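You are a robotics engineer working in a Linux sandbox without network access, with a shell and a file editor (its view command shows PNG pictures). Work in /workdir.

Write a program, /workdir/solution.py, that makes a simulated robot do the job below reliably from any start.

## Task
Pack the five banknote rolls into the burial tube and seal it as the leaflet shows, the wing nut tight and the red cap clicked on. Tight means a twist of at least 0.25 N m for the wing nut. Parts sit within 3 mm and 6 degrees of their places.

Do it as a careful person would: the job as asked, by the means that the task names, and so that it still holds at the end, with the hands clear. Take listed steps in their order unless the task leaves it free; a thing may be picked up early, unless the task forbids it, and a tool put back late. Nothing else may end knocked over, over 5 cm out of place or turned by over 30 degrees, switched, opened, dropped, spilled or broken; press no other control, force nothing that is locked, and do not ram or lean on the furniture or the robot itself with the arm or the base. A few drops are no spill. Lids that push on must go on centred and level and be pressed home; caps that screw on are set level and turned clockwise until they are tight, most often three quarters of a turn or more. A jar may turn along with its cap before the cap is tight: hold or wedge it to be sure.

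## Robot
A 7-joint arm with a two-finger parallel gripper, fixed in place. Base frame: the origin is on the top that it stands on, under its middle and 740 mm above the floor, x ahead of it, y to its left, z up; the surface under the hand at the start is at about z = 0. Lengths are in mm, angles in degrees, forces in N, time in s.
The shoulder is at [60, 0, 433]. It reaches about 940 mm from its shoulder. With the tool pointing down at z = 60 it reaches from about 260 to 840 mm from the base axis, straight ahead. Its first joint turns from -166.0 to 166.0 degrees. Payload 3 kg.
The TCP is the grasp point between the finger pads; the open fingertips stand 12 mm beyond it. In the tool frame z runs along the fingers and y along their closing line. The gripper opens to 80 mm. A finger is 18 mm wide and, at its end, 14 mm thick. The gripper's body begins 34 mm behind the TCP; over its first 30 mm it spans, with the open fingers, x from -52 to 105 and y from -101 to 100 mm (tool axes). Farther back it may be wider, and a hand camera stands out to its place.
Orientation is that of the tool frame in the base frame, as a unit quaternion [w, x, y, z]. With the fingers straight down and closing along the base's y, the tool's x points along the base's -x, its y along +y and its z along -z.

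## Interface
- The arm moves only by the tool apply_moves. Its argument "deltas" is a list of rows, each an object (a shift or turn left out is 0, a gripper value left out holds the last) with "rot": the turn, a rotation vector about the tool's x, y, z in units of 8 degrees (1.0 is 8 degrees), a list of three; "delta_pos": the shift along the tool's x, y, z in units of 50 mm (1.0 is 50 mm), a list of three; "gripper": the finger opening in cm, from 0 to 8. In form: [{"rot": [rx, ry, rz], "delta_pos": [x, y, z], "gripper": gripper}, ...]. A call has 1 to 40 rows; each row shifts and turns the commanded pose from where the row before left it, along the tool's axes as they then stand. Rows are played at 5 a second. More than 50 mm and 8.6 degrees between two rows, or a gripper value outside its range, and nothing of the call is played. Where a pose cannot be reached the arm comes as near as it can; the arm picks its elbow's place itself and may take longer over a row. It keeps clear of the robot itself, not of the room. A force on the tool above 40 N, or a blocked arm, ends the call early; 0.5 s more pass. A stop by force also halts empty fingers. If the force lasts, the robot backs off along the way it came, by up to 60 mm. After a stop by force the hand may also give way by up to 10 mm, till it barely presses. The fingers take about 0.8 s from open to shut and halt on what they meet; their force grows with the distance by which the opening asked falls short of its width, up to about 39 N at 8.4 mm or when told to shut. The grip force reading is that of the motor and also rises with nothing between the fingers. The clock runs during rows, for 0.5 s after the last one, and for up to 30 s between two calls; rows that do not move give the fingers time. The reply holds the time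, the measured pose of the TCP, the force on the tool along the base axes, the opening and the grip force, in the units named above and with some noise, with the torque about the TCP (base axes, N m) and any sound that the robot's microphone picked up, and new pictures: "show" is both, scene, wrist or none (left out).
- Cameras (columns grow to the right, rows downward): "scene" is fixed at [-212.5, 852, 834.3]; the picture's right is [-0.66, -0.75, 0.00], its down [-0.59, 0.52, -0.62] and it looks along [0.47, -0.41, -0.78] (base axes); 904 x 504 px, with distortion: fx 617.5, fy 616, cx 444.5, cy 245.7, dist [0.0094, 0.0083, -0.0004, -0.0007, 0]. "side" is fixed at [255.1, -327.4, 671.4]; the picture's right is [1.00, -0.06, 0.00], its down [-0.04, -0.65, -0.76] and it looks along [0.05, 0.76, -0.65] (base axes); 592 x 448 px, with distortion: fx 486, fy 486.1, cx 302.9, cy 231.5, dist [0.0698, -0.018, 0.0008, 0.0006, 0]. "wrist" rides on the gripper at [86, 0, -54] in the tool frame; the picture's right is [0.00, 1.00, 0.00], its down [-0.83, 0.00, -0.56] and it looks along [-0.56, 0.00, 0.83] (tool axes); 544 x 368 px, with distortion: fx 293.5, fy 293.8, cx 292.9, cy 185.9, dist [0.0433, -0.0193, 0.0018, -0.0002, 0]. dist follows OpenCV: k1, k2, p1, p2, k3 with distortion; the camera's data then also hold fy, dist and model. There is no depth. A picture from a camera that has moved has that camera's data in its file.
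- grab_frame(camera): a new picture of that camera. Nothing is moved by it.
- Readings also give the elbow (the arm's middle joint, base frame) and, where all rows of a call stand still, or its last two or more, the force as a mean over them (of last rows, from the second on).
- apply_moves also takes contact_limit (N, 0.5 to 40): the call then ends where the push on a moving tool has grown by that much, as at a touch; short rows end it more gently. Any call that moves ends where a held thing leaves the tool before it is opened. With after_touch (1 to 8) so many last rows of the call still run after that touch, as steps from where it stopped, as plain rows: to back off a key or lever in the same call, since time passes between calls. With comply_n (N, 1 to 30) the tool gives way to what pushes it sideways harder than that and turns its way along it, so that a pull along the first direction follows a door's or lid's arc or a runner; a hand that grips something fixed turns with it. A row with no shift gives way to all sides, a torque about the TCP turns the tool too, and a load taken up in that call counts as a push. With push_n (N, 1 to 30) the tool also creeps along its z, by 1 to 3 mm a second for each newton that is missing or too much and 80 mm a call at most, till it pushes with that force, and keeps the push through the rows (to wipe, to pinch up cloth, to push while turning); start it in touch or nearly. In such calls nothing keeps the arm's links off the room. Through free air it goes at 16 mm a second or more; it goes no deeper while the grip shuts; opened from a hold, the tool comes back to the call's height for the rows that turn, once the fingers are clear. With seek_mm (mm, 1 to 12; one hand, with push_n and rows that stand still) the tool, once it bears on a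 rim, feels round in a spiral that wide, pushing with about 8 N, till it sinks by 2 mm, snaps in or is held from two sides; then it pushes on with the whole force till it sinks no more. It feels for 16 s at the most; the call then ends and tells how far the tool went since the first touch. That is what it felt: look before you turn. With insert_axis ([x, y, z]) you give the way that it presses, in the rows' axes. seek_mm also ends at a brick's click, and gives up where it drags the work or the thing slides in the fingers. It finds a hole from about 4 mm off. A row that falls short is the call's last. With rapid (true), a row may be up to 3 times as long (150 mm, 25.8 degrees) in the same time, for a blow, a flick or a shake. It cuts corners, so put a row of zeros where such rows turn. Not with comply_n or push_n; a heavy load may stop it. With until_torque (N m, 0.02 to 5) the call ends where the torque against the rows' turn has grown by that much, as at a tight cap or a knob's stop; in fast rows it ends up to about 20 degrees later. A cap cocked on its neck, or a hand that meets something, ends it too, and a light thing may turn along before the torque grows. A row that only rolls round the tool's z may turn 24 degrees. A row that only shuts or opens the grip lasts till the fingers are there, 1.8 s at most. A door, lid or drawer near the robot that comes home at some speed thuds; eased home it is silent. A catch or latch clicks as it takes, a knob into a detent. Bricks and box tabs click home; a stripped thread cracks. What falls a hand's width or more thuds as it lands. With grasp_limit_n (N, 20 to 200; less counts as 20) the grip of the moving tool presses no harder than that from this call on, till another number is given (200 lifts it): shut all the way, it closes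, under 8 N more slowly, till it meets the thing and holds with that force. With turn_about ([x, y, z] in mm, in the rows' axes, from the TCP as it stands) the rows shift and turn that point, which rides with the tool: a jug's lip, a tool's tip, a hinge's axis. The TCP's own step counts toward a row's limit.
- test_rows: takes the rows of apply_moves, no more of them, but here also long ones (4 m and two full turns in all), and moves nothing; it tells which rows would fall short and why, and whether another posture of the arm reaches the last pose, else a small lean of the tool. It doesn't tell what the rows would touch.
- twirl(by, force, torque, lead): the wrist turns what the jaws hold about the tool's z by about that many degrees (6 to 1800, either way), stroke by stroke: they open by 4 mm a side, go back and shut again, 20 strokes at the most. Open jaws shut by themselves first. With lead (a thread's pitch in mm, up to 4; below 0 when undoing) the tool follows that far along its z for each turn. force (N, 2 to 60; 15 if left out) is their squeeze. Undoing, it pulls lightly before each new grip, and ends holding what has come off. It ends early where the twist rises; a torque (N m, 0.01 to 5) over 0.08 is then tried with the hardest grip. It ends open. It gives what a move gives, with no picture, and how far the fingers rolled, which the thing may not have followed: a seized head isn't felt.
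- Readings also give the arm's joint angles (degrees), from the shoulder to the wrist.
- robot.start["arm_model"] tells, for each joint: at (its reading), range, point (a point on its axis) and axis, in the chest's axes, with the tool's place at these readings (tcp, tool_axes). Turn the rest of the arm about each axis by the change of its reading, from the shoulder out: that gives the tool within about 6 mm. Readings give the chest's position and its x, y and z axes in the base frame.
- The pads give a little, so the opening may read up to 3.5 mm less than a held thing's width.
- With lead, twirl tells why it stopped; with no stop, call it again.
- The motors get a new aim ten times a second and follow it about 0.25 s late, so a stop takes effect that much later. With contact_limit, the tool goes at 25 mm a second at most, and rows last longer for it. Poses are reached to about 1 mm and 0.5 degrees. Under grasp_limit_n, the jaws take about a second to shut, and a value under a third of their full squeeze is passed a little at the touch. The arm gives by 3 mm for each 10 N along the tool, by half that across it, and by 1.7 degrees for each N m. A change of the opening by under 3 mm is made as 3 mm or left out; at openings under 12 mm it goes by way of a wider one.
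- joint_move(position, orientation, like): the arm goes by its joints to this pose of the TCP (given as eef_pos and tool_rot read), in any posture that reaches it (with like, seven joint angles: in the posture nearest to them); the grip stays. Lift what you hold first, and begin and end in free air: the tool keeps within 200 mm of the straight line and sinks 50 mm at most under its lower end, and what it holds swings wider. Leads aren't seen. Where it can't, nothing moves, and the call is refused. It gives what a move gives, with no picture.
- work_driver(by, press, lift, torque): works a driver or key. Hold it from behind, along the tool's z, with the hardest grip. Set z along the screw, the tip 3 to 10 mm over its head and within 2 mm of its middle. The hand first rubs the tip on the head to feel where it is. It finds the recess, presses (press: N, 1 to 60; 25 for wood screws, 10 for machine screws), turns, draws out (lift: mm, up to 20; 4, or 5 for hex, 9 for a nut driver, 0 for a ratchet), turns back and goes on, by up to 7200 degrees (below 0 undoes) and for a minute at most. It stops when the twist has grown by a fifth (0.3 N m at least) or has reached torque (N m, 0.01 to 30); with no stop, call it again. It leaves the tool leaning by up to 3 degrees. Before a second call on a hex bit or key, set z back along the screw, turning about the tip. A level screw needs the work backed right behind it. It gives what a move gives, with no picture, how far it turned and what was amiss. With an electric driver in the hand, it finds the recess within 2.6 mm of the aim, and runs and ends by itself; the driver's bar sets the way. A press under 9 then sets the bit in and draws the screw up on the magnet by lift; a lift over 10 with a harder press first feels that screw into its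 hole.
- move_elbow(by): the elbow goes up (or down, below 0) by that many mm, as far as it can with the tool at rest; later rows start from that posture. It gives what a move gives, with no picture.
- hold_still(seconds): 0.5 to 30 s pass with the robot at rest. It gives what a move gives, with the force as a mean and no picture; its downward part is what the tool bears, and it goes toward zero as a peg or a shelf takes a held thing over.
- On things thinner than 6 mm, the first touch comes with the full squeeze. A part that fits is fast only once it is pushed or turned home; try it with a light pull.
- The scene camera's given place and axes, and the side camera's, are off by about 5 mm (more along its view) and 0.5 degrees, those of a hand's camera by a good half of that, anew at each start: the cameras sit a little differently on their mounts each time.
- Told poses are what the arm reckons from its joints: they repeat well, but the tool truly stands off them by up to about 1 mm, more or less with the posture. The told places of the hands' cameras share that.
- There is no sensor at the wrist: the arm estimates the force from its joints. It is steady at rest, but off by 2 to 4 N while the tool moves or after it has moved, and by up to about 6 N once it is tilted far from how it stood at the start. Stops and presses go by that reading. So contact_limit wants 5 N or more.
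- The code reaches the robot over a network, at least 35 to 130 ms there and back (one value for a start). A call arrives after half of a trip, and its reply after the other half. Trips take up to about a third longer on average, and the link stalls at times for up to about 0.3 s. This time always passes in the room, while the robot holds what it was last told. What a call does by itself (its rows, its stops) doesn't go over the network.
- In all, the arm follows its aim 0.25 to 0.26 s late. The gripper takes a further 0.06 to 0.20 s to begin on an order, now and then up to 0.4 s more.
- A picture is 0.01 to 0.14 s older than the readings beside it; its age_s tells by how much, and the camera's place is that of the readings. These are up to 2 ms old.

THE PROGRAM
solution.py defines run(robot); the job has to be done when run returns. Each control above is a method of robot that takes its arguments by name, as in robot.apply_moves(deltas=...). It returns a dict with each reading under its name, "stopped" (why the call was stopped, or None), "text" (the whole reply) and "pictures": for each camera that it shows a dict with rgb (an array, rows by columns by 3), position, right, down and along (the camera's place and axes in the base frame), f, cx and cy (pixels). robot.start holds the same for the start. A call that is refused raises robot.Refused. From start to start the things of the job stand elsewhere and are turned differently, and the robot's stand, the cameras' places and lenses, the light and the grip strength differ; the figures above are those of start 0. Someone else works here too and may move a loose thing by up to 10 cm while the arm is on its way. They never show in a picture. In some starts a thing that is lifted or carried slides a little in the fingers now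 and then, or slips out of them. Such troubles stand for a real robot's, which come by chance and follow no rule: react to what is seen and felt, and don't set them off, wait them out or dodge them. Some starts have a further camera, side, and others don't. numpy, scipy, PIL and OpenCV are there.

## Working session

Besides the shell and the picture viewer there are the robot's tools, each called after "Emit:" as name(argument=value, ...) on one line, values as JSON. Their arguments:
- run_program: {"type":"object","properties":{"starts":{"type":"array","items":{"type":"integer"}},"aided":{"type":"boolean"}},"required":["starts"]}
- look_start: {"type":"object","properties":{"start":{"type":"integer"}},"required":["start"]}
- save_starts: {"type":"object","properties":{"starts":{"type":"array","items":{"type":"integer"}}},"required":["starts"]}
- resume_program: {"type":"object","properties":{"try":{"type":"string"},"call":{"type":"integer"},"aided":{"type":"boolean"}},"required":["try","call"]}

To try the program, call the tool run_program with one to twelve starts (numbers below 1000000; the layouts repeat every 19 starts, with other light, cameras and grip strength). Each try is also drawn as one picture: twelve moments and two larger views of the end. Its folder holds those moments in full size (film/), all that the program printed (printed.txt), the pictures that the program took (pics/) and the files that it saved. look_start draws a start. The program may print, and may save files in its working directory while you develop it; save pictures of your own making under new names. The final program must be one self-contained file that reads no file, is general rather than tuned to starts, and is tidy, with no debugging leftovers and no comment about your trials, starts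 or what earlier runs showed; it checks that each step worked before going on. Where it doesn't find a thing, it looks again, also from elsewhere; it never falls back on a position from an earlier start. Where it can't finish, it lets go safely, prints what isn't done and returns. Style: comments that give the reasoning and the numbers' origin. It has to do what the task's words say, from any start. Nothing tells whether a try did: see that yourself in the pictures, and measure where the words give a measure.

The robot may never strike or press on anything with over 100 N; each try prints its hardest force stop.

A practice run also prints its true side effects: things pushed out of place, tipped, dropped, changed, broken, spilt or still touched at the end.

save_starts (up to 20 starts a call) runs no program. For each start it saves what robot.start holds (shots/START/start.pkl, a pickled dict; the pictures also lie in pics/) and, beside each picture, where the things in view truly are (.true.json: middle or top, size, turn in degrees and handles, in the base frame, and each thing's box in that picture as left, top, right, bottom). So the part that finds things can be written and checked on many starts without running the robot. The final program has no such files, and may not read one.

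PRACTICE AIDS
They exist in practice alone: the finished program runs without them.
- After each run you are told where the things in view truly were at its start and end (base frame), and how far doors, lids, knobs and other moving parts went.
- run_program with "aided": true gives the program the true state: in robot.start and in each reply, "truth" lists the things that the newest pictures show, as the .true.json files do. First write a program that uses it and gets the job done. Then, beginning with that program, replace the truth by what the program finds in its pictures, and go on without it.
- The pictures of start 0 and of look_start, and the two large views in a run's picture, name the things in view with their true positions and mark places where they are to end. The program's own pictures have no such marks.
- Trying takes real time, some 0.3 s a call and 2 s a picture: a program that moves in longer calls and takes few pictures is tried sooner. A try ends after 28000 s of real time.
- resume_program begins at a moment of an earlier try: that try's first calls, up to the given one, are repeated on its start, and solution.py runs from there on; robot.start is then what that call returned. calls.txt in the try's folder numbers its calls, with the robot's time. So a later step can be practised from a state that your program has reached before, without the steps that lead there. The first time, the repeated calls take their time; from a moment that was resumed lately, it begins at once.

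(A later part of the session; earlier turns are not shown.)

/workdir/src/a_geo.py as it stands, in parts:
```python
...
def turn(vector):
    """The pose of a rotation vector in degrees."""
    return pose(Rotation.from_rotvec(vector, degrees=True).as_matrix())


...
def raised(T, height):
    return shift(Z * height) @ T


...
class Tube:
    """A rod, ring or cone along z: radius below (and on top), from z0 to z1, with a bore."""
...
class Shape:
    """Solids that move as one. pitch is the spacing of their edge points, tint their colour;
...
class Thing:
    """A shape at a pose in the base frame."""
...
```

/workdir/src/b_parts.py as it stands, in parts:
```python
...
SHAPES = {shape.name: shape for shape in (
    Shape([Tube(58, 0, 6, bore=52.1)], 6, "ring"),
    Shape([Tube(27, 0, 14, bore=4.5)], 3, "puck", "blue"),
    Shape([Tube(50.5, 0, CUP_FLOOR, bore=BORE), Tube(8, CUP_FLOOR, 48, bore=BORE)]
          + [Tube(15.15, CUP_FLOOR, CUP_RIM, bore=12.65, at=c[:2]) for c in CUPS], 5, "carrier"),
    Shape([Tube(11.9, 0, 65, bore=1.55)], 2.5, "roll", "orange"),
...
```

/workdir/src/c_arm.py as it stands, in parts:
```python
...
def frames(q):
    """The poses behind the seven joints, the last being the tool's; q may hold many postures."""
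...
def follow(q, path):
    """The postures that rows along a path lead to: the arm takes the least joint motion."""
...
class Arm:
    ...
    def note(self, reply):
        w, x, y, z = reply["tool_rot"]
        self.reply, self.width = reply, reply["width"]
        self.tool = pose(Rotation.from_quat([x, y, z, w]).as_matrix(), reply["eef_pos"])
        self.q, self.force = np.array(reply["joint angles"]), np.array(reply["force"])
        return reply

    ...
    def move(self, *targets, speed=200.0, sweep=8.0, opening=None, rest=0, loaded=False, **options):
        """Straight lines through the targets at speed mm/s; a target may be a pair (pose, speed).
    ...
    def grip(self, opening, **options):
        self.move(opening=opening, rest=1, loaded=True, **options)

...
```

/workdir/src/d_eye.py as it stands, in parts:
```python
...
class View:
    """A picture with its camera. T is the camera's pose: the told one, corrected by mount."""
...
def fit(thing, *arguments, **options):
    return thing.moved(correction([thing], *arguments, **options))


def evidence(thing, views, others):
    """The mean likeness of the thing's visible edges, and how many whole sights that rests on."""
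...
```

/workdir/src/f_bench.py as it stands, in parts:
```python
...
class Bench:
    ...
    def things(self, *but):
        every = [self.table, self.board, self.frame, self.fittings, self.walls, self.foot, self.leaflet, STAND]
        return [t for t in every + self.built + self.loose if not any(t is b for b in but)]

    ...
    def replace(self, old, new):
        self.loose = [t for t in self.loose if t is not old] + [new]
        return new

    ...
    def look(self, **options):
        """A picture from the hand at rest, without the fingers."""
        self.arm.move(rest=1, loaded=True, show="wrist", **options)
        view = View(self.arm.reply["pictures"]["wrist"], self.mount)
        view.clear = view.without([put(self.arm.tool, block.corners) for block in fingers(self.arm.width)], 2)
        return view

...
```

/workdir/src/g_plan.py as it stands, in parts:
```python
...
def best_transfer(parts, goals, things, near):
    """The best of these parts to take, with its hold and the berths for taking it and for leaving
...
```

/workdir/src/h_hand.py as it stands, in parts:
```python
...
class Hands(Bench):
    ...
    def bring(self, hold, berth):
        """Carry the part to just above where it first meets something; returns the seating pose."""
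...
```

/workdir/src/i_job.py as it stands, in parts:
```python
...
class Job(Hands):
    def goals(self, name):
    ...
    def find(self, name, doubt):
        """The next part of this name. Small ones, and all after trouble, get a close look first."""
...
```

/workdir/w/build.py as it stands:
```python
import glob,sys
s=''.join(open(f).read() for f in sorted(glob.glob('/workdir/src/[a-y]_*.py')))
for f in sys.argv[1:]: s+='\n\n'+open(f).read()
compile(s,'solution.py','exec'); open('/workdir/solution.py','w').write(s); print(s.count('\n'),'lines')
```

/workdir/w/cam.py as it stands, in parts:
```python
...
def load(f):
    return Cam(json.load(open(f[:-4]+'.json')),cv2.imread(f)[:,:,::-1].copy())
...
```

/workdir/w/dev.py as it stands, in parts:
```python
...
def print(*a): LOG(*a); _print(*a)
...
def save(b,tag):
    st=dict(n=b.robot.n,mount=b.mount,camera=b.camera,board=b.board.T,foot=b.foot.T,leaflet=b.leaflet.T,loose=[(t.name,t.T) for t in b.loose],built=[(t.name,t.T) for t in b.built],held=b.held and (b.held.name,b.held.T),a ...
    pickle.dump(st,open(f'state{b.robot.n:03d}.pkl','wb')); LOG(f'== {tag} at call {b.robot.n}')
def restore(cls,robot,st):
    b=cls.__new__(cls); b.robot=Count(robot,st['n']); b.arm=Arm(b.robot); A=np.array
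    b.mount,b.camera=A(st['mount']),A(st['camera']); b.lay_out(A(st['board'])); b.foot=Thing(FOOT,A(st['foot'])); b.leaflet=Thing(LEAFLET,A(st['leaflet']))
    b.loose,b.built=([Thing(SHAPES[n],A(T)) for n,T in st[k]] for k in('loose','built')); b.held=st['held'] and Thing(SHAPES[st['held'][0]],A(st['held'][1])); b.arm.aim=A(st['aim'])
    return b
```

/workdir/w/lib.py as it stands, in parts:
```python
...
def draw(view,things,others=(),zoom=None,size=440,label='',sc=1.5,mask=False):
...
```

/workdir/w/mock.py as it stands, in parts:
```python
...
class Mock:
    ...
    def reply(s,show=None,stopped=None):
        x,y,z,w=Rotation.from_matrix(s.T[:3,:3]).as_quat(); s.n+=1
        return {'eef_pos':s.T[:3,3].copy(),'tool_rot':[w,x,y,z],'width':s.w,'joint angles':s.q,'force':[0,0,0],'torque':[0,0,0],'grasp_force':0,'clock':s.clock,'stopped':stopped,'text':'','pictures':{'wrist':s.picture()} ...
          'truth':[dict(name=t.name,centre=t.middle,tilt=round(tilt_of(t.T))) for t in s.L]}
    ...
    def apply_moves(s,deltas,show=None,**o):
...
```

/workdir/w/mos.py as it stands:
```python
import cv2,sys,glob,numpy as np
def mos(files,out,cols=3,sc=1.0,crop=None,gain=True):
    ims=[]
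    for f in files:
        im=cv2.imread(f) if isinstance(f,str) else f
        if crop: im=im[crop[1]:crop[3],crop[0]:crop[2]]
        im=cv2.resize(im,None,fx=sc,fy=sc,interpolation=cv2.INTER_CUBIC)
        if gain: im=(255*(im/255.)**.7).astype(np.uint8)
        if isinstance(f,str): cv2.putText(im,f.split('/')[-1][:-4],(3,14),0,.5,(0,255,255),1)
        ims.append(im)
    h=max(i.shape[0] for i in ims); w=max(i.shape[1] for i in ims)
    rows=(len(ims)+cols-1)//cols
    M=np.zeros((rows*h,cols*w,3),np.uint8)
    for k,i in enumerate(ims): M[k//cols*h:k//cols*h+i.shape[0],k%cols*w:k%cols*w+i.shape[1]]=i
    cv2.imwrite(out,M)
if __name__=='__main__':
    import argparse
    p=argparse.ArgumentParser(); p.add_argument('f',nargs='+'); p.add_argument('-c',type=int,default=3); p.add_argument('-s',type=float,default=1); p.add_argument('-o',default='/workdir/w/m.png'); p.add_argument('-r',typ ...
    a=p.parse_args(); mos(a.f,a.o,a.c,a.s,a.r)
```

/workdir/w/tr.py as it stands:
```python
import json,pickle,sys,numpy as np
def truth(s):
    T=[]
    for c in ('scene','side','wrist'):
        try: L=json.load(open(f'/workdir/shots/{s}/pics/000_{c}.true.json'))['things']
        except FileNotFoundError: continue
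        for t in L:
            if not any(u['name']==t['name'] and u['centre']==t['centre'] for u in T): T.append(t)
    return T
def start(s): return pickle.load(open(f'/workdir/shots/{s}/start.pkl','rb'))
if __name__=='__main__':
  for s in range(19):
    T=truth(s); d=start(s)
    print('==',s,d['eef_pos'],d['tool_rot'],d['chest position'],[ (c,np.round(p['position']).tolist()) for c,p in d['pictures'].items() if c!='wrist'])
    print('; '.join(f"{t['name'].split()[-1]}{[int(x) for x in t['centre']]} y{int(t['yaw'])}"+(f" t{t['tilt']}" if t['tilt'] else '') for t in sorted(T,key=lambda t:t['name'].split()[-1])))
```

```bash
cd /workdir; sed -n '/== carrier/,$p' runs/011_start11/log.txt | grep -v "stack\|relocated\|gripped\|examined" | sed 's/ p\[[^]]*\]//; s/  */ /g' | cut -c1-330; grep -B6 -A3 "refused\|SOUND" runs/011_start11/log.txt | cut -c1-150 | head -24
```

```text
== carrier at call 87
#87 181s plan roll w80.1 g0.1 F[-2.1 1.9 0.5] lean=62 take=19.19 leave=33.55
#97 205s in hand roll d[ 0. 0.4 -0.7] r[ 0.4 0. -0. ] E[ 1. 1.1 -0.2] t1/0 merits=[58. 53. 52.]
#97 205s cups carrier d[ 0.2 1.2 -0.1] r[ 0. -0. 0.2] E[ 1.2 0.4 -0.1] t0/0 
#99 208s in hand roll d[ 0.1 -0. -0.3] r[-0. -0.2 -0. ] E[ 0.5 1.6 -0.3] t0/0 merits=[54. 49. 49.]
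#99 208s cups carrier d[-0. 1.4 -0.5] r[0.3 0. 0.1] E[ 1. 0.5 -0.6] t0/0 
 #101 STOP apply_moves: stopped in row 7: the force on the tool changed by as much as was asked; the commanded pose now lies on the row's line, as far along as the tool got
#101 211s lowered w22.8 g27.3 F[ 0.4 -0.3 1.2] off[ 0.2 -0.2 -0.4] lift=0.0
#104 215s placed roll d[ 0.3 0.6 -0.1] r[0.1 0. 0.1] E[ 0.8 1.4 -0.7] t0/0 merit=0.51 sights=1.0 free=0.6 dz=-11.08 tilt=4.77
== roll at call 104
#104 215s plan roll w79.4 g0.1 F[ 0.5 0.1 -0.8] lean=44 take=15.04 leave=52.35
#115 236s in hand roll d[ 0. -0.5 -0.4] r[-0.1 -0.3 -0. ] E[ 0.4 -1. 0. ] t1/1 merits=[44. 43. 43.]
#115 236s cups carrier d[-0.7 -0.8 -0.2] r[0.1 0.1 0.4] E[ 0.3 -1.7 -0.3] t0/0 
#117 239s in hand roll d[ 0. -0.1 -0.3] r[-0.2 -0.1 -0. ] E[-0.2 -1. -0.8] t0/0 merits=[50. 48. 48.]
#117 239s cups carrier d[-0.5 -0.5 -0.7] r[0.1 0.2 0.3] E[ 0.4 -1.3 -0.7] t0/0 
 #119 STOP apply_moves: stopped in row 8: the force on the tool changed by as much as was asked; the commanded pose now lies on the row's line, as far along as the tool got
#119 242s lowered w23.1 g27.3 F[-1.3 1.9 4.8] off[-0.1 0.6 0.1] lift=0.0
#122 247s placed roll d[-1. 0. -0.3] r[0.1 0. 0. ] E[-0.4 -0.5 -1. ] t0/0 merit=0.54 sights=0.79 free=0.56 dz=-5.77 tilt=4.47
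== roll at call 122
#122 247s plan roll w79.8 g0.1 F[0.8 1.4 2.2] lean=24 take=20.02 leave=12.01
#132 269s in hand roll d[ 0.8 0.1 -0.3] r[ 0.5 -0.7 0. ] E[ 0.8 -0.7 -0.5] t1/1 merits=[48. 43. 46.]
#132 269s cups carrier d[0.2 0. 0.2] r[0.1 0.1 0.2] E[ 1.2 -0.9 0.2] t0/0 
#134 272s in hand roll d[-1.4 0.2 4.3] r[ 0.4 -0.7 -0. ] E[-0.5 0.5 4. ] t1/1 merits=[45. 41. 45.]
#134 272s cups carrier d[ 0.4 0.7 -0.1] r[0.1 0.1 0.1] E[ 1.4 -0.1 -0.1] t0/0 
 #136 STOP apply_moves: stopped in row 8: the force on the tool changed by as much as was asked; the commanded pose now lies on the row's line, as far along as the tool got
#136 275s lowered w23.1 g26.5 F[ 0.8 1.6 -0.6] off[ 0.4 -0.2 3.9] lift=0.0
#137 292s felt w23.1 g26.6 F[-1.6 -2.4 8.9] off[-0.6 1.7 2.9] text=clock: 292.4
eef_pos: [365.4, 35.6, 109.8]
tool_rot: [-0.222, -0.092, 0.97, -0.029]
force: [-1.6, -2.4, 8.9]
mean force: [-0.15, 0.45, 7.46]
torque: [-0.32, 0.08, 0.14]
width: 23.1
grasp_force: 26.6
joint angles: [9.6, 19.5, -2.0, 152.6, -3.0, 33.7, -0.3]
elbow: [240.9, 27.9, 703.1]
joints allow a turn about the tool's z of: [160.0, -250.0]
the tool went since the first touch: [-1.2, 2.1, -0.8]
chest position: [0.1, 0.1, 432.9]
chest axes: [[1.0, 0.0, 0.0001], [0.0, 1.0, 0.0], [-0.0001, 0.0, 1.0]]
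 #138 STOP apply_moves: stopped in row 3: the force on the tool changed by as much as was asked; the commanded pose now lies on the row's line, as far along as the tool got
#138 294s lowered w23.1 g26.8 F[-0.7 0.1 2.6] off[ 0.4 -0.4 3.2] lift=0.0
#139 311s felt w23.1 g26.5 F[0.6 2.4 5.8] off[ 0.5 -4.5 2.7] text=clock: 310.6
eef_pos: [365.9, 31.1, 109.6]
tool_rot: [-0.215, -0.087, 0.972, -0.02]
force: [0.6, 2.4, 5.8]
mean force: [-0.65, 1.48, 7.68]
torque: [-0.16, 0.28, 0.18]
width: 23.1
grasp_force: 26.5
joint angles: [8.2, 19.3, -1.6, 153.1, -2.1, 32.6, -1.7]
elbow: [241.0, 24.0, 704.0]
joints allow a turn about the tool's z of: [160.0, -250.0]
the tool went since the first touch: [0.2, -4.6, -0.3]
chest position: [0.1, 0.1, 432.9]
chest axes: [[1.0, 0.0, 0.0001], [0.0, 1.0, 0.0], [-0.0001, 0.0, 1.0]]
 #140 STOP apply_moves: stopped in row 3: the force on the tool changed by as much as was asked; the commanded pose now lies on the row's line, as far along as the tool got
#140 312s lowered w23.1 g26.9 F[1. 1.2 1.1] off[-0.6 0.4 2.9] lift=0.0
TROUBLE the roll does not go down to its place
#149 324s plan roll w32.9 g0.1 F[ 2.6 -2.4 -0.8] lean=62 take=55.11 leave=36.64
#160 346s in hand roll d[-1.7 -4.1 6.1] r[ 3. -4.5 0. ] E[4.9 2.4 3.4] t6/179 merits=[11. 8. 38.]
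#160 346s cups carrier d[-0.8 0.1 -0.6] r[ 0.1 -0. -2. ] E[ 2.2 0.2 -0.6] t0/0 
TROUBLE the hand did not arrive (None)
TROUBLE the hand finds no way to take the roll
#33 82s placed ring d[ 0.6 -0.1 -0.1] r[ 0.   0.2 -0. ] E[ 1.1 -1.5 -0.1] t0/0 merit=0.53 sights=0.78 free=0.47 dz=-0.69 tilt=10.03
== ring at call 33
#33 82s restage p[340.9  53.4 239.5] w79.8 g0.1 F[0.9 1.4 0.5] place=[ 288.7 -310.7    8.1] lean=0
#37 100s relocated puck d[-0.6 -0.  -0. ] r[ 0.  -0.   0.9] E[ 0.2 -0.5  0.1] t0/0 merit=0.51 sights=1.0
#39 103s relocated puck d[-0.6  0.3  0. ] r[-0.   0.   1.6] E[-0.4 -0.2  0.1] t0/0 merit=0.54 sights=1.0
#42 107s gripped p[215.7  69.   21.8] w52.1 g26.7 F[0.  0.7 2.3] off[ 0.  -0.2 -0.3] 
TROUBLE the arm refused a move (it found no way there; nothing moved)
   #45 SOUND ['heard: thud']
#48 115s examined puck d[-0.1 -0.2  0. ] r[  0.2  -0.  157.2] E[ 0.3 -0.6  0.1] t0/0 merit=0.6
#50 118s examined puck d[ 0.3 -0.2  0. ] r[  0.2   0.  164.4] E[ 0.7 -0.6  0.1] t0/0 merit=0.61
#50 118s plan puck p[199.8 133.  149. ] w61.9 g0.0 F[ 1.8 -0.9 -1.4] lean=38 take=64.19 leave=36.74
```

```bash
cd /workdir; cat runs/011_start12/log.txt | grep  "lowered\|placed\|STOP\|felt\|==\|in hand" | sed 's/ p\[[^]]*\]//; s/  */ /g; s/the commanded.*//' | cut -c1-200 | tail -52
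```

```text
#88 179s placed roll d[ 0.6 -0.1 0.2] r[ 0.1 0.3 -0.1] E[ 0.2 0.2 -0.8] t0/0 merit=0.49 sights=1.0 free=0.55 dz=-6.7 tilt=2.88
== roll at call 88
#98 205s in hand roll d[-0.3 -0.3 -0.3] r[ 0.3 -0.2 -0. ] E[ 0.3 0.5 -0.4] t0/0 merits=[56. 42. 46.]
#100 208s in hand roll d[ 0.2 0.2 -0. ] r[0. 0.2 0. ] E[-0.3 0.9 -0.1] t0/0 merits=[54. 50. 50.]
 #102 STOP apply_moves: stopped in row 8: the force on the tool changed by as much as was asked; 
#102 212s lowered w23.1 g24.0 F[ 1.4 -0.6 2.1] off[ 0.1 -0.4 0.1] lift=0.0
#105 216s placed roll d[ 0.2 -0.6 0. ] r[ 0.6 0.2 -0. ] E[-0.1 0.1 -0.8] t1/0 merit=0.52 sights=1.0 free=0.6 dz=-8.31 tilt=0.23
== roll at call 105
#116 240s in hand roll d[ 0.6 -0. 0.1] r[-0.2 -0. -0. ] E[-0.6 0.2 -0.7] t0/0 merits=[42. 40. 38.]
#118 243s in hand roll d[ 0.2 -0.5 -2.6] r[1.2 5.2 0. ] E[ 0.1 0.3 -3.1] t5/1 merits=[40. 37. 45.]
 #120 STOP apply_moves: stopped in row 6: the force on the tool changed by as much as was asked; 
#120 246s lowered w23.1 g23.4 F[ 0.7 -0.1 2.4] off[-0.1 0.1 14.1] lift=0.0
 #121 STOP apply_moves: stopped in row 2: it sank and bears again, or is held from two sides; 
#121 250s felt w23.1 g23.1 F[1.1 0.5 1.4] off[ 1.1 -0.2 -1.9] text=clock: 250.2
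 #122 STOP apply_moves: stopped in row 2: the force on the tool changed by as much as was asked; 
#122 252s lowered w23.1 g22.9 F[0.9 0.9 1.8] off[ 0. 0.1 -1.8] lift=0.0
#125 256s placed roll d[ 0.3 -0.9 0.1] r[0.3 0.1 0.1] E[-2.9 -0.5 -0.8] t0/0 merit=0.2 sights=0.8 free=0.52 dz=-5.57 tilt=1.79
== roll at call 125
#135 278s in hand roll d[ 4.6 1.1 -5. ] r[-1.1 2.2 -0. ] E[ 3.6 1.3 -6.1] t2/0 merits=[30. 37. 41.]
#137 281s in hand roll d[-0.2 -0. -0.2] r[-0. -0.1 -0. ] E[ 3.2 1.7 -5.7] t0/3 merits=[42. 35. 38.]
#139 284s lowered w23.1 g25.2 F[-0.2 -0.7 2.4] off[-0.4 -0.4 -2.5] lift=0.0
#142 289s placed roll d[-1.5 -0.5 -0.1] r[ 0.2 -0.2 0. ] E[ 1.5 -0.3 -0.8] t0/0 merit=0.32 sights=0.75 free=0.54 dz=-0.98 tilt=2.98
== roll at call 142
#158 325s in hand roll d[ 0.2 -0.2 0.1] r[ 0. -0. -0.] E[ 0.1 -0.3 -0.5] t0/0 merits=[59. 52. 41.]
 #160 STOP apply_moves: stopped in row 6: the force on the tool changed by as much as was asked; 
#160 329s lowered w23.1 g24.3 F[ 1. -1.1 4.1] off[-0.5 -0.2 -0.1] lift=0.0
#172 351s in hand roll d[-0. 0.1 -0.6] r[-0.1 -0.3 -0. ] E[ 0.3 0.5 -0.5] t1/0 merits=[40. 38. 40.]
#174 354s in hand roll d[ 0. -0. 0.1] r[ 0. -0.2 -0. ] E[-0.1 -0.3 0. ] t0/0 merits=[46. 42. 41.]
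#176 357s lowered w23.1 g22.2 F[0.7 0.5 2.7] off[ 0.2 -0. 11.2] lift=11.0
#179 361s placed roll d[0.3 0.3 0.2] r[0. 0.1 0.1] E[ 0.5 0. -0.5] t0/0 merit=0.5 sights=0.89 free=0.53 dz=-6.22 tilt=2.25
== roll at call 179
#189 378s in hand pipe d[ 0.6 -1.2 -0.2] r[ 0.5 -0.4 0. ] E[ 0.4 -0.7 -0.1] t1/0 merits=[41. 43. 43.]
#191 380s in hand pipe d[ 0.2 -0.1 -0.1] r[-0.1 -0.1 -0. ] E[ 0.2 -0.2 -0.2] t0/0 merits=[44. 40. 40.]
 #193 STOP apply_moves: stopped in row 39: the force on the tool changed by as much as was asked; 
#193 390s lowered w3.9 g37.7 F[0.7 0.1 3.3] off[ 0.2 -1.4 -0.7] lift=0.0
#196 395s placed pipe d[-0.3 -0.9 -0.8] r[0.2 0.1 0.1] E[ 0.3 -0.2 -0.8] t0/0 merit=0.62 sights=0.66 free=0.62 dz=-0.88 tilt=0.15
== pipe at call 196
#206 410s in hand lid d[-0.4 0. 0.6] r[-0.3 -0.2 0. ] E[ 0.5 -0.2 0.4] t0/0 merits=[35. 32. 33.]
#208 413s in hand lid d[-0.2 0.1 0. ] r[-0. -0.1 0. ] E[-0.1 0.1 0.2] t0/0 merits=[34. 30. 30.]
 #210 STOP apply_moves: stopped in row 17: the force on the tool changed by as much as was asked; 
#210 418s lowered w42.9 g38.2 F[ 0.9 -0.8 0.8] off[ 0.1 -0.1 16.4] lift=0.0
 #211 STOP apply_moves: stopped in row 2: it sank and bears again, or is held from two sides; 
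#211 427s felt w42.9 g38.4 F[1.9 2.4 2.1] off[ 0.2 -2.4 1.7] text=clock: 426.6
 #212 STOP apply_moves: stopped in row 2: the force on the tool changed by as much as was asked; 
#212 428s lowered w42.9 g37.4 F[0.6 2.7 2.9] off[0.2 0.6 0.6] lift=0.0
#215 433s placed lid d[ 0.2 -1.2 -0.2] r[-0.4 0.2 0.1] E[-0.2 -0.4 -0.5] t0/0 merit=0.41 sights=0.82 free=0.44 dz=0.09 tilt=2.43
== lid at call 215
#229 458s in hand washer d[ 0. 0.2 -0.1] r[-0.2 -0.1 0. ] E[ 0.9 0.4 -0.7] t0/0 merits=[57. 51. 52.]
#231 461s in hand washer d[-0.4 0. 0.1] r[-0.1 -0.1 0. ] E[ 0.4 0.2 -0.2] t0/0 merits=[52. 47. 47.]
#233 465s lowered w28.8 g37.9 F[ 0.9 -1. 1.8] off[-0.2 0. 0.9] lift=0.75
#236 469s placed washer d[0.1 0.5 0.5] r[-0.1 0.1 0. ] E[ 0.7 0.2 -0.6] t0/0 merit=0.59 sights=0.86 free=0.59 dz=-0.13 tilt=0.43
== washer at call 236
```

```bash
cd /workdir; export OMP_NUM_THREADS=1 OPENBLAS_NUM_THREADS=1
cat > w/emb.py <<'E'
import sys,pickle,numpy as np
st=pickle.load(open(f'/workdir/runs/{sys.argv[1]}/state{int(sys.argv[2]):03d}.pkl','rb'))
def c(x): return x.tolist() if isinstance(x,np.ndarray) else [c(y) for y in x] if isinstance(x,(list,tuple)) else x
open('/workdir/w/state.py','w').write('ST='+repr({k:c(v) for k,v in st.items()})+'\n')
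E
python3 w/emb.py 011_start12 236
cat > w/d3.py <<'E'
def tt(b,name='nut'):
    b.look(); return [(t['centre'],t['yaw'],t['tilt'],t.get('foot_top_z')) for t in b.robot.truth if t['name'].split()[-1]==name]
def run(robot):
    b=restore(Job,robot,ST); a=b.arm
    th=b.find('nut',True)
    th,hold,take,leave=best_transfer([th],b.goals('nut'),b.things(),a.q)
    b.take(th,hold,take); seat=b.bring(hold,leave); print('seat',seat[:3,3],a.q)
    st=a.move(raised(seat,0),speed=10,contact_limit=5); print('touch',a.tool[:3,3]-seat[:3,3],a.force,a.width,tt(b)); print(a.reply['text'][-420:])
    save(b,'nut on')
    for k in range(3):
        T=a.tool; rows=[{'rot':[0,0,1.0]}]*5+[{}]*2
        r=a.note(b.robot.apply_moves(deltas=rows,push_n=3)); a.aim=a.tool
        print('turn',a.tool[:3,3]-seat[:3,3],a.force,r['torque'],a.width,a.q[6],r['stopped'],tt(b))
E
python3 w/build.py w/dev.py w/state.py w/d3.py
```

```text
1683 lines
```

Emit:
resume_program(try="011_start12", call=236, aided=true)

```text
start 12: the program ran to its end; ended at 513 s after 25 calls; force stops 0; side effects: tube nut is still touched; picture: runs/012_start12/film.png
truly, at the start (base frame, mm): seal ring middle [388.0, 160.0, 17.0], turned -90.0 degrees; drying puck middle [218.0, 70.0, 15.0], turned -90.0 degrees; roll carrier middle [240.0, 170.0, 32.0], turned -90.0 degrees; orange banknote roll middle [208.0, 296.0, 41.0], turned 88.0 degrees; orange banknote roll middle [286.0, 394.0, 12.0], turned 0.0 degrees; orange banknote roll middle [342.0, 318.0, 41.0], turned -40.0 degrees; orange banknote roll middle [196.0, 344.0, 41.0], turned 3.0 degrees; orange banknote roll middle [440.0, 342.0, 41.0], turned -27.0 degrees; drain pipe middle [388.0, -160.0, 63.0], turned -90.0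 degrees; tube lid middle [240.0, -175.0, 24.0], turned -90.0 degrees; sealing washer middle [413.0, -295.0, 13.0], turned -90.0 degrees; wing nut middle [393.0, -349.0, 19.0], turned -113.0 degrees; rod cap middle [480.0, -265.0, 7.0], turned 0.0 degrees; burial tube leaflet middle [582.0, 17.0, 133.0], turned -89.0 degrees; tube foot middle [348.0, 0.0, 101.0], turned -90.0 degrees
truly, at the end (base frame, mm): seal ring middle [349.0, 0.0, 21.0], turned -151.0 degrees; drying puck middle [348.0, 0.0, 39.0], turned -99.0 degrees; roll carrier middle [348.0, -1.0, 70.0], turned -86.0 degrees; orange banknote roll middle [319.0, 17.0, 83.0], turned 170.0 degrees; orange banknote roll middle [383.0, 1.0, 83.0], turned 135.0 degrees; orange banknote roll middle [322.0, -23.0, 83.0], turned -177.0 degrees; orange banknote roll middle [361.0, -34.0, 83.0], turned -87.0 degrees; orange banknote roll middle [357.0, 33.0, 83.0], turned -47.0 degrees; drain pipe middle [348.0, 0.0, 79.0], turned -62.0 degrees; tube lid middle [348.0, -1.0, 140.0], turned -51.0 degrees; sealing washer middle [348.0, 0.0, 161.0], turned -33.0 degrees; wing nut middle [348.0, 0.0, 183.0], turned -172.0 degrees; rod cap middle [480.0, -265.0, 7.0], turned 0.0 degrees; tube foot middle [348.0, 0.0, 101.0], turned -90.0 degrees; green parts board middle [318.0, 0.0, 8.0], turned -90.0 degrees; burial tube leaflet middle [582.0, 17.0, 133.0], turned -89.0 degrees
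seat [347.9  -0.2 178.8] [-60.  -37.5  79.3 170.   67.8  41.3  45. ]
touch [-0.6 -0.1  7.3] [-0.4  1.6  2.3] 18.0 [([347.0, 0.0, 183.0], -91.0, 0, [172.0, 194.0])]
 [347.3, -0.3, 186.1]
tool_rot: [-0.008, 0.708, 0.706, 0.002]
force: [-0.4, 1.7, 2.1]
mean force: [-0.49, 1.68, 2.37]
torque: [-0.06, -0.17, 0.03]
width: 18.0
grasp_force: 37.8
joint angles: [-69.4, -31.0, 90.1, 168.8, 72.5, 33.7, 41.5]
elbow: [80.0, 182.1, 703.9]
joints allow a turn about the tool's z of: [80.0, -270.0]
chest position: [0.0, 0.1, 433.1]
chest axes: [[1.0, 0.0, 0.0], [0.0, 1.0, 0.0], [0.0, 0.0, 1.0]]
turn [-0.7 -0.1  7.2] [-0.7  0.3  5.7] [0.09, -0.08, 0.02] 18.0 79.7 None [([347.0, 0.0, 183.0], -130.0, 0, [172.0, 194.0])]
turn [-0.7  0.   7. ] [-0.5  0.6  5. ] [0.16, -0.03, -0.01] 18.0 118.4 None [([347.0, 0.0, 183.0], -170.0, 0, [172.0, 194.0])]
turn [-0.2  0.1  7. ] [-1.3 -1.9  1.9] [0.01, -0.11, -0.02] 18.0 119.9 None [([348.0, 0.0, 183.0], -172.0, 0, [172.0, 194.0])]
```

```bash
cd /workdir; export OMP_NUM_THREADS=1 OPENBLAS_NUM_THREADS=1; ls runs/012_start12/*.pkl | grep state; tail -12 runs/012_start12/calls.txt; grep "in hand\|examined\|gripped" runs/012_start12/log.txt | cut -c1-170
```

```text
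runs/012_start12/state255.pkl
250 498.3 s apply_moves
251 499.9 s apply_moves
252 500.7 s apply_moves
253 501.7 s apply_moves
254 505.3 s apply_moves
255 506.1 s apply_moves
256 508.1 s apply_moves
257 508.9 s apply_moves
258 510.9 s apply_moves
259 511.8 s apply_moves
260 512.6 s apply_moves
261 513.4 s apply_moves
#238 473s examined nut d[ 0.8 -0.3  0. ] r[ 0.  -0.  -1.8] E[ 1.  -0.5 -0.4] t0/0 merit=0.45
#240 478s examined nut d[0.1 0.  0. ] r[ 0.   0.  -0.4] E[ 0.3 -0.2 -0.4] t0/0 merit=0.43
#247 492s gripped p[ 393.4 -349.2   21.8] w18.0 g38.3 F[-0.2  0.7  3.9] off[0.3 0.  0.2] 
#250 498s in hand nut d[0.1 0.2 0. ] r[-0.6 -0.1  0. ] E[-0.1  0.4 -0.2] t1/0 merits=[46. 43. 43.]
#252 501s in hand nut d[0.2 0.2 0.2] r[-0.3 -0.1 -0.1] E[ 0.1  0.8 -0.1] t0/0 merits=[43. 40. 41.]
```

```bash
cd /workdir; export OMP_NUM_THREADS=1 OPENBLAS_NUM_THREADS=1
python3 w/emb.py 012_start12 255
cat > w/d3.py <<'E'
def tt(b,name='nut'):
    b.look(); return [(t['centre'],t['yaw'],t['tilt']) for t in b.robot.truth if t['name'].split()[-1]==name]
def run(robot):
    b=restore(Job,robot,ST); a=b.arm; a.aim=a.tool; T=a.tool
    def roll(d,step,**o):
        n=int(np.ceil(abs(d)/step)); r=a.note(b.robot.apply_moves(deltas=[{'rot':[0,0,d/n/8]}]*n+[{}]*2,**o)); return r
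    for k in range(16):
        a.grip(62,); roll(-180,20); 
        a.note(b.robot.apply_moves(deltas=[{'delta_pos':[0,0,.6/50]}] if k else [{}])); a.aim=a.tool
        a.grip(0,grasp_limit_n=200); r0=a.reply; r=roll(180,8,until_torque=.1)
        print(k,a.tool[:3,3]-T[:3,3],'w',a.width,'F',a.force,'tz',r0['torque'][2],r['torque'][2],a.q.round(),(r['stopped'] or '')[:90],tt(b) if k%3==0 or r['stopped'] else '')
        if r['stopped']: break
    print(r['text'][:600]); save(b,'snug'); o=''
    for k in range(24):
        r=roll(3,1.5); o+=f"({a.q[6]:.0f} {r['torque'][2]} {a.width}) "
        if k%8==7: print(o,tt(b)); o=''
E
python3 w/build.py w/dev.py w/state.py w/d3.py
```

```text
1686 lines
```

Emit:
resume_program(try="012_start12", call=255, aided=true)

```text
start 12: the program ran to its end; ended at 581 s after 44 calls; force stops 0; side effects: tube nut is still touched; picture: runs/013_start12/film.png
truly, at the start (base frame, mm): seal ring middle [388.0, 160.0, 17.0], turned -90.0 degrees; drying puck middle [218.0, 70.0, 15.0], turned -90.0 degrees; roll carrier middle [240.0, 170.0, 32.0], turned -90.0 degrees; orange banknote roll middle [208.0, 296.0, 41.0], turned 88.0 degrees; orange banknote roll middle [286.0, 394.0, 12.0], turned 0.0 degrees; orange banknote roll middle [342.0, 318.0, 41.0], turned -40.0 degrees; orange banknote roll middle [196.0, 344.0, 41.0], turned 3.0 degrees; orange banknote roll middle [440.0, 342.0, 41.0], turned -27.0 degrees; drain pipe middle [388.0, -160.0, 63.0], turned -90.0 degrees; tube lid middle [240.0, -175.0, 24.0], turned -90.0 degrees; sealing washer middle [413.0, -295.0, 13.0], turned -90.0 degrees; wing nut middle [393.0, -349.0, 19.0], turned -113.0 degrees; rod cap middle [480.0, -265.0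, 7.0], turned 0.0 degrees; burial tube leaflet middle [582.0, 17.0, 133.0], turned -89.0 degrees; tube foot middle [348.0, 0.0, 101.0], turned -90.0 degrees
truly, at the end (base frame, mm): seal ring middle [348.0, 0.0, 21.0], turned -151.0 degrees; drain pipe middle [347.0, 0.0, 79.0], turned -62.0 degrees; tube lid middle [348.0, -1.0, 140.0], turned -51.0 degrees; sealing washer middle [347.0, 1.0, 161.0], turned -33.0 degrees; wing nut middle [348.0, 0.0, 182.0], turned -167.0 degrees; rod cap middle [480.0, -265.0, 7.0], turned 0.0 degrees; tube foot middle [348.0, 0.0, 101.0], turned -90.0 degrees; green parts board middle [318.0, 0.0, 8.0], turned -90.0 degrees; burial tube leaflet middle [582.0, 17.0, 133.0], turned -89.0 degrees
0 [ 0.   0.1 -0.2] w 18.0 F [1.4 0.3 0.3] tz 0.02 -0.05 [-69. -30.  90. 169.  73.  33.  41.]  [([347.0, 0.0, 183.0], 90.0, 0)]
1 [-0.1  0.1 -0.8] w 18.0 F [1.1 1.  1.4] tz 0.04 -0.05 [-70. -31.  91. 169.  73.  33.  41.]  
2 [-0.1  0.8 -1.4] w 18.0 F [ 0.8 -0.3  2.9] tz -0.02 0.14 [ -51.   -9.   62.  173.   38.   14. -110.] stopped in row 3: the torque grew by the amount asked; the commanded pose is now the measu [([347.0, 0.0, 182.0], -95.0, 0)]
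clock: 543.1
eef_pos: [347.5, 0.6, 184.8]
tool_rot: [0.003, -0.666, 0.746, 0.007]
force: [0.8, -0.3, 2.9]
torque: [0.15, 0.05, 0.14]
width: 18.0
grasp_force: 38.5
joint angles: [-50.7, -8.7, 62.3, 173.2, 38.5, 13.9, -109.9]
elbow: [109.9, 54.0, 750.9]
joints allow a turn about the tool's z of: [250.0, -100.0]
chest position: [0.0, 0.1, 433.1]
chest axes: [[1.0, 0.0, 0.0], [0.0, 1.0, 0.0], [0.0, 0.0, 1.0]]
stopped in row 3: the torque grew by the amount asked; the commanded pose is now the measured one
(-107 0.11 18.0) (-105 0.08 18.0) (-102 0.07 18.0) (-99 0.02 18.0) (-96 0.08 18.0) (-93 0.04 18.0) (-90 0.11 18.0) (-89 0.09 18.0)  [([347.0, 0.0, 182.0], -119.0, 0)]
(-86 0.09 18.0) (-84 0.14 18.0) (-80 0.14 18.0) (-78 0.09 18.0) (-75 0.1 18.0) (-72 0.02 18.0) (-70 0.04 18.0) (-67 -0.02 18.0)  [([348.0, 0.0, 182.0], -143.0, 0)]
(-64 0.02 18.0) (-62 -0.01 18.0) (-60 0.02 18.0) (-57 0.0 18.0) (-55 0.02 18.0) (-52 0.02 18.0) (-49 0.11 18.0) (-46 0.13 18.0)  [([348.0, 0.0, 182.0], -167.0, 0)]
```

```bash
cd /workdir; export OMP_NUM_THREADS=1 OPENBLAS_NUM_THREADS=1
python3 - <<'E'
exec(open('/workdir/w/lib.py').read())
q=np.array([-69.4,-31,90.1,168.8,72.5,33.7,41.5]); T=frames(q)[6]
P=[T@turn(Z*a) for a in list(range(0,-181,-10))+[-170,-160]]
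print(follow(q[None],P)[0][[9,19,21]].round())
E
sed -i 's/until_torque=.1)/until_torque=.22)/; s/for k in range(24):/for k in range(16):/; s/r=roll(3,1.5)/r=roll(4,1.5)/; s/k%3==0 or //' w/d3.py
python3 w/build.py w/dev.py w/state.py w/d3.py
```

```text
[[ -66.  -18.   83.  171.   59.   22.  -30.]
 [ -51.  -10.   63.  173.   40.   15. -117.]
 [ -54.  -10.   67.  173.   43.   16.  -99.]]
1686 lines
```

Emit:
resume_program(try="012_start12", call=255, aided=true)

```text
start 12: the program ran to its end; ended at 556 s after 29 calls; force stops 0; side effects: tube nut is still touched; picture: runs/014_start12/film.png
truly, at the start (base frame, mm): seal ring middle [388.0, 160.0, 17.0], turned -90.0 degrees; drying puck middle [218.0, 70.0, 15.0], turned -90.0 degrees; roll carrier middle [240.0, 170.0, 32.0], turned -90.0 degrees; orange banknote roll middle [208.0, 296.0, 41.0], turned 88.0 degrees; orange banknote roll middle [286.0, 394.0, 12.0], turned 0.0 degrees; orange banknote roll middle [342.0, 318.0, 41.0], turned -40.0 degrees; orange banknote roll middle [196.0, 344.0, 41.0], turned 3.0 degrees; orange banknote roll middle [440.0, 342.0, 41.0], turned -27.0 degrees; drain pipe middle [388.0, -160.0, 63.0], turned -90.0 degrees; tube lid middle [240.0, -175.0, 24.0], turned -90.0 degrees; sealing washer middle [413.0, -295.0, 13.0], turned -90.0 degrees; wing nut middle [393.0, -349.0, 19.0], turned -113.0 degrees; rod cap middle [480.0, -265.0, 7.0], turned 0.0 degrees; burial tube leaflet middle [582.0, 17.0, 133.0], turned -89.0 degrees; tube foot middle [348.0, 0.0, 101.0], turned -90.0 degrees
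truly, at the end (base frame, mm): seal ring middle [348.0, 0.0, 21.0], turned -151.0 degrees; drain pipe middle [347.0, 0.0, 79.0], turned -62.0 degrees; tube lid middle [348.0, 0.0, 140.0], turned -51.0 degrees; sealing washer middle [347.0, 1.0, 161.0], turned -33.0 degrees; wing nut middle [347.0, 0.0, 182.0], turned -13.0 degrees; rod cap middle [480.0, -265.0, 7.0], turned 0.0 degrees; tube foot middle [347.0, 0.0, 101.0], turned -90.0 degrees; green parts board middle [318.0, 0.0, 8.0], turned -90.0 degrees; burial tube leaflet middle [582.0, 17.0, 133.0], turned -89.0 degrees
0 [ 0.  -0.2  0. ] w 18.0 F [ 2.7 -3.5  0. ] tz 0.04 -0.06 [-69. -31.  90. 169.  73.  33.  41.]  
1 [-0.1  0.5 -1. ] w 18.0 F [0.5 0.5 3.1] tz -0.13 -0.07 [-57. -11.  70. 173.  45.  15. -82.] stopped in row 6: the torque grew by the amount asked; the commanded pose is now the measu [([347.0, 0.0, 183.0], 51.0, 0)]
clock: 527.9
eef_pos: [347.5, 0.3, 185.2]
tool_rot: [0.002, -0.429, 0.903, 0.007]
force: [0.5, 0.5, 3.1]
torque: [-0.01, -0.06, -0.07]
width: 18.0
grasp_force: 38.6
joint angles: [-56.7, -10.7, 70.2, 172.6, 45.4, 15.4, -81.9]
elbow: [108.0, 69.0, 748.9]
joints allow a turn about the tool's z of: [220.0, -130.0]
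chest position: [0.0, 0.1, 433.1]
chest axes: [[1.0, 0.0, 0.0], [0.0, 1.0, 0.0], [0.0, 0.0, 1.0]]
stopped in row 6: the torque grew by the amount asked; the commanded pose is now the measured one
(-78 0.08 18.0) (-75 -0.02 18.0) (-71 0.05 18.0) (-68 0.05 18.0) (-64 0.01 18.0) (-61 0.02 18.0) (-57 0.02 18.0) (-54 -0.03 18.0)  [([347.0, 0.0, 183.0], 19.0, 0)]
(-51 0.05 18.0) (-47 0.0 18.0) (-43 0.0 18.0) (-40 0.09 18.0) (-37 0.05 18.0) (-34 0.01 18.0) (-30 0.04 18.0) (-28 0.03 18.0)  [([347.0, 0.0, 182.0], -13.0, 0)]
```

```bash
cd /workdir; sed -i 's/until_torque=.22)/until_torque=.36)/; s/for k in range(16):\n        r=roll(4/for k in range(24):\n        r=roll(4/' w/d3.py
python3 - <<'E'
s=open('/workdir/w/d3.py').read()
s=s.replace("""    for k in range(16):
        r=roll(4,1.5)""","""    for k in range(24):
        r=roll(3,1.5)""").replace("print(r['text'][:600]); ","").replace(",a.q.round(),",",a.q[6],").replace("[:90]","[:30]")
open('/workdir/w/d3.py','w').write(s)
E
python3 w/build.py w/dev.py w/state.py w/d3.py
```

```text
1686 lines
```

Emit:
resume_program(try="012_start12", call=255, aided=true)

```text
start 12: the program ran to its end; ended at 719 s after 93 calls; force stops 0; side effects: tube nut is still touched; picture: runs/015_start12/film.png
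truly, at the start (base frame, mm): seal ring middle [388.0, 160.0, 17.0], turned -90.0 degrees; drying puck middle [218.0, 70.0, 15.0], turned -90.0 degrees; roll carrier middle [240.0, 170.0, 32.0], turned -90.0 degrees; orange banknote roll middle [208.0, 296.0, 41.0], turned 88.0 degrees; orange banknote roll middle [286.0, 394.0, 12.0], turned 0.0 degrees; orange banknote roll middle [342.0, 318.0, 41.0], turned -40.0 degrees; orange banknote roll middle [196.0, 344.0, 41.0], turned 3.0 degrees; orange banknote roll middle [440.0, 342.0, 41.0], turned -27.0 degrees; drain pipe middle [388.0, -160.0, 63.0], turned -90.0 degrees; tube lid middle [240.0, -175.0, 24.0], turned -90.0 degrees; sealing washer middle [413.0, -295.0, 13.0], turned -90.0 degrees; wing nut middle [393.0, -349.0, 19.0], turned -113.0 degrees; rod cap middle [480.0, -265.0, 7.0], turned 0.0 degrees; burial tube leaflet middle [582.0, 17.0, 133.0], turned -89.0 degrees; tube foot middle [348.0, 0.0, 101.0], turned -90.0 degrees
truly, at the end (base frame, mm): seal ring middle [349.0, 0.0, 21.0], turned -151.0 degrees; drain pipe middle [348.0, 0.0, 79.0], turned -62.0 degrees; tube lid middle [348.0, 0.0, 140.0], turned -51.0 degrees; sealing washer middle [348.0, 1.0, 160.0], turned -33.0 degrees; wing nut middle [348.0, 0.0, 176.0], turned -174.0 degrees; rod cap middle [480.0, -265.0, 7.0], turned 0.0 degrees; tube foot middle [348.0, 0.0, 101.0], turned -91.0 degrees; green parts board middle [318.0, 0.0, 8.0], turned -90.0 degrees; burial tube leaflet middle [582.0, 17.0, 133.0], turned -89.0 degrees
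0 [ 0.  -0.2  0. ] w 18.0 F [ 2.7 -3.5  0. ] tz 0.04 -0.06 41.3  
1 [-0.3  0.8 -1.1] w 18.0 F [ 2.1 -1.4 -0.6] tz -0.13 0.0 41.2  
2 [-0.4  0.2 -1.7] w 18.0 F [ 1.  -0.2 -1. ] tz 0.01 -0.15 41.2  
3 [ 0.  -0.1 -1.9] w 18.0 F [-0.1 -0.3  2. ] tz 0.11 -0.01 41.4  
4 [-0.4  0.8 -2.7] w 18.0 F [ 0.8 -1.  -2.6] tz 0.03 0.04 41.5  
5 [-0.2  1.3 -3.4] w 18.0 F [ 2.3  0.4 -1. ] tz 0.09 -0.03 41.1  
6 [-0.6  0.8 -3.6] w 16.8 F [ 1.1 -0.8  0.2] tz 0.0 -0.03 41.5  
7 [-0.4  0.7 -4.4] w 16.8 F [ 1.6 -0.5 -0.6] tz -0.02 0.08 41.1  
8 [ 0.2  1.  -4.7] w 16.8 F [ 0.8 -0.2  0.8] tz -0.03 -0.01 41.6  
9 [-0.1  0.6 -5.8] w 16.8 F [ 0.7 -0.7 -0.2] tz 0.05 0.02 41.1  
10 [-0.3  1.  -6.3] w 16.8 F [ 1.8 -2.1 -2.9] tz -0.05 0.04 41.3  
11 [-0.2  0.8 -7. ] w 16.8 F [ 0.4 -1.2  1.2] tz 0.15 -0.05 42.0  
12 [ 0.1  0.5 -6.7] w 17.7 F [ 1.1 -0.6  1.1] tz 0.12 0.11 -63.7 stopped in row 8: the torque g [([348.0, 0.0, 176.0], -112.0, 0)]
(-62 0.64 18.0) (-59 0.34 18.0) (-57 0.48 18.0) (-54 0.68 18.0) (-51 0.62 18.0) (-48 0.32 18.0) (-46 0.47 18.3) (-44 0.79 18.3)  [([348.0, 0.0, 176.0], -132.0, 0)]
(-42 0.78 18.3) (-39 0.7 18.3) (-37 0.76 18.3) (-34 1.01 18.6) (-32 1.03 18.6) (-30 0.88 18.6) (-28 1.1 18.6) (-26 1.04 18.6)  [([348.0, 0.0, 176.0], -154.0, 0)]
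(-24 1.31 18.9) (-21 1.34 18.9) (-19 1.41 18.9) (-16 1.48 19.2) (-14 1.56 19.5) (-11 1.56 19.8) (-8 1.48 20.1) (-6 1.72 20.4)  [([348.0, 0.0, 176.0], -174.0, 0)]
```

```bash
cd /workdir; python3 w/mos.py runs/011_start11/v{097,115,132,134,160}_inhand.png runs/011_start12/v{116,118,135,137,158}_inhand.png  runs/011_start12/v{088,105,125,142,179}_placed.png -c 5 -s 1
```

```text
(no output)
```

View /workdir/w/m.png

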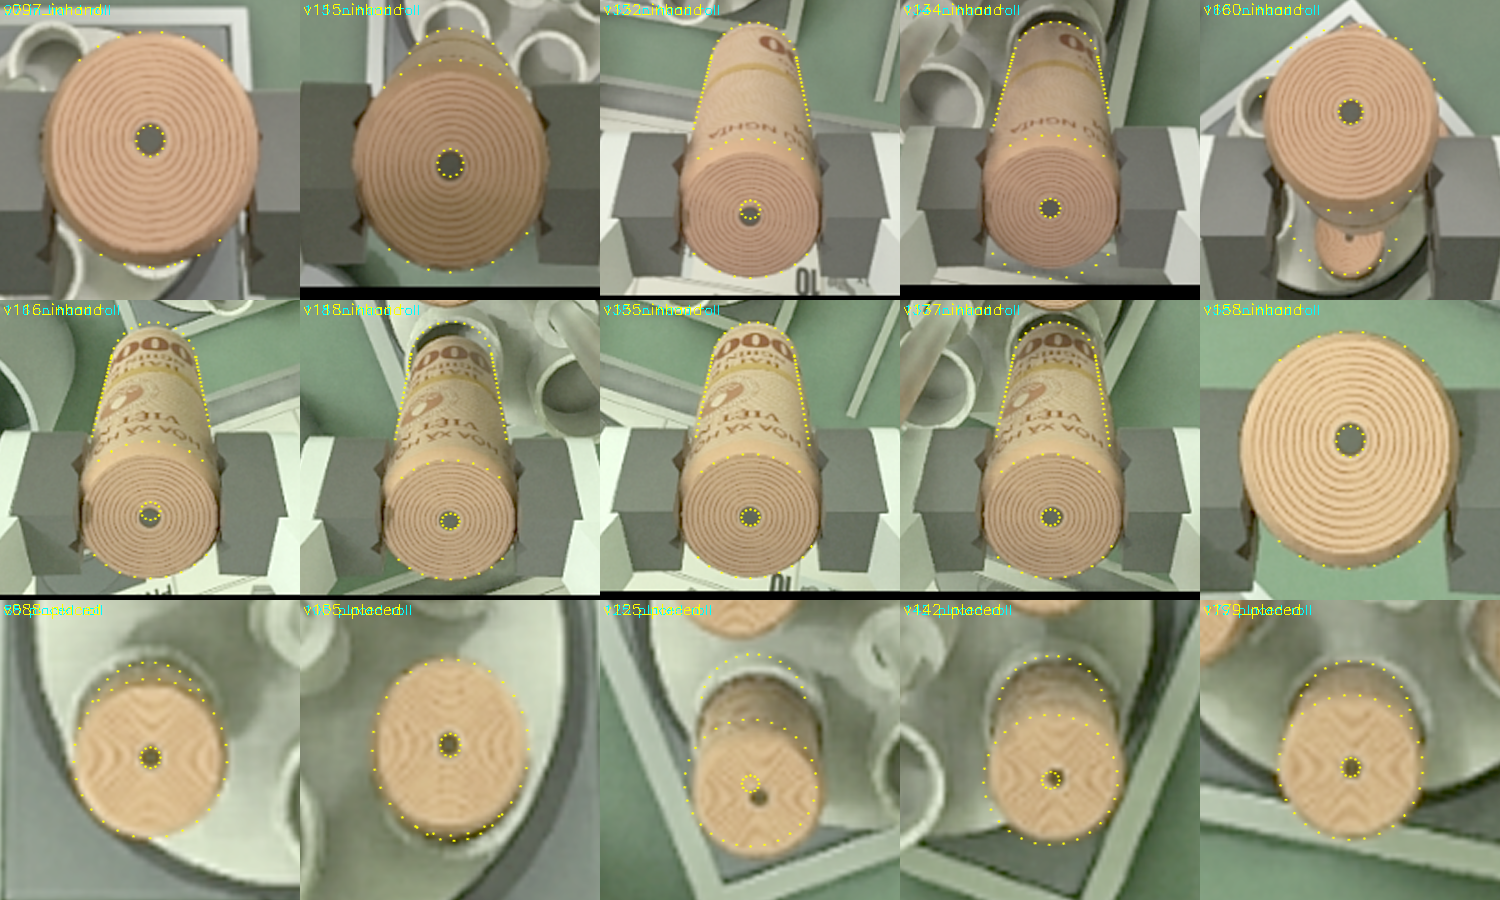

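```bash
cd /workdir; export OMP_NUM_THREADS=1 OPENBLAS_NUM_THREADS=1
cat >> w/lib.py <<'E'
def pview(f):
    d=pickle.load(open(f,'rb')); t=d['told']
    v=View(dict(right=t[:3,0],down=t[:3,1],along=t[:3,2],position=t[:3,3],f=d['focal'][0],fy=d['focal'][1],cx=d['centre'][0],cy=d['centre'][1],dist=d['dist'],rgb=d['rgb'])); v.T=d['T']; v.clear=d['clear']; v.d=d
    return v
E
cat > w/t10.py <<'E'
exec(open('/workdir/w/lib.py').read())
V=[pview(f'/workdir/runs/011_start{s}/p{n:03d}_inhand.pkl') for s,n in((11,97),(11,115),(11,132),(12,98),(12,116),(12,135),(12,158),(12,172))]
def sh(r,c,R=11.9): return Shape([Tube(r,0,c,bore=1.55,top=R),Tube(R,c,65-c,bore=1.55),Tube(R,65-c,65,bore=1.55,top=r)],2.5,'roll')
for R in (11.9,12.1):
 for r in (10.4,10.7,11,11.3):
  o=''
  for c in (1,2,3,4):
    S=sh(r,c,R); o+=f' {np.mean([evidence(fit(Thing(S,v.d["thing"]),[v],[],[.8,.6,.8,.5,.7,.7],(3,2,1.5),v.d["tool"][:3,:3]),[v],[])[0] for v in V]):.3f}'
  print(R,r,o)
S=sh(10.8,3,12)
ims=[]
for v in V[:7]:
    t=fit(Thing(S,v.d["thing"]),[v],[],[.8,.6,.8,.5,.7,.7],(3,2,1.5),v.d["tool"][:3,:3]); ims.append(draw(v,[t],zoom=t,size=380))
for n in (191,208,231):
    v=pview(f'/workdir/runs/011_start12/p{n:03d}_inhand.pkl'); t=Thing(SHAPES[v.d['name']],v.d['found']); ims.append(draw(v,[t],zoom=t,size=380))
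for f in ('012_start12/p252_inhand','012_start12/p240_examined'):
    v=pview(f'/workdir/runs/{f}.pkl'); t=Thing(SHAPES[v.d['name']],v.d['found']); ims.append(draw(v,[t],zoom=t,size=380))
mos(ims,'/workdir/w/m.png',4,gain=False)
E
python3 w/t10.py
```

```text
11.9 10.4  0.431 0.412 0.399 0.388
11.9 10.7  0.450 0.430 0.419 0.412
11.9 11  0.434 0.416 0.416 0.409
11.9 11.3  0.435 0.419 0.401 0.384
12.1 10.4  0.427 0.411 0.400 0.391
12.1 10.7  0.449 0.428 0.424 0.412
12.1 11  0.445 0.432 0.405 0.418
12.1 11.3  0.425 0.416 0.402 0.387
```

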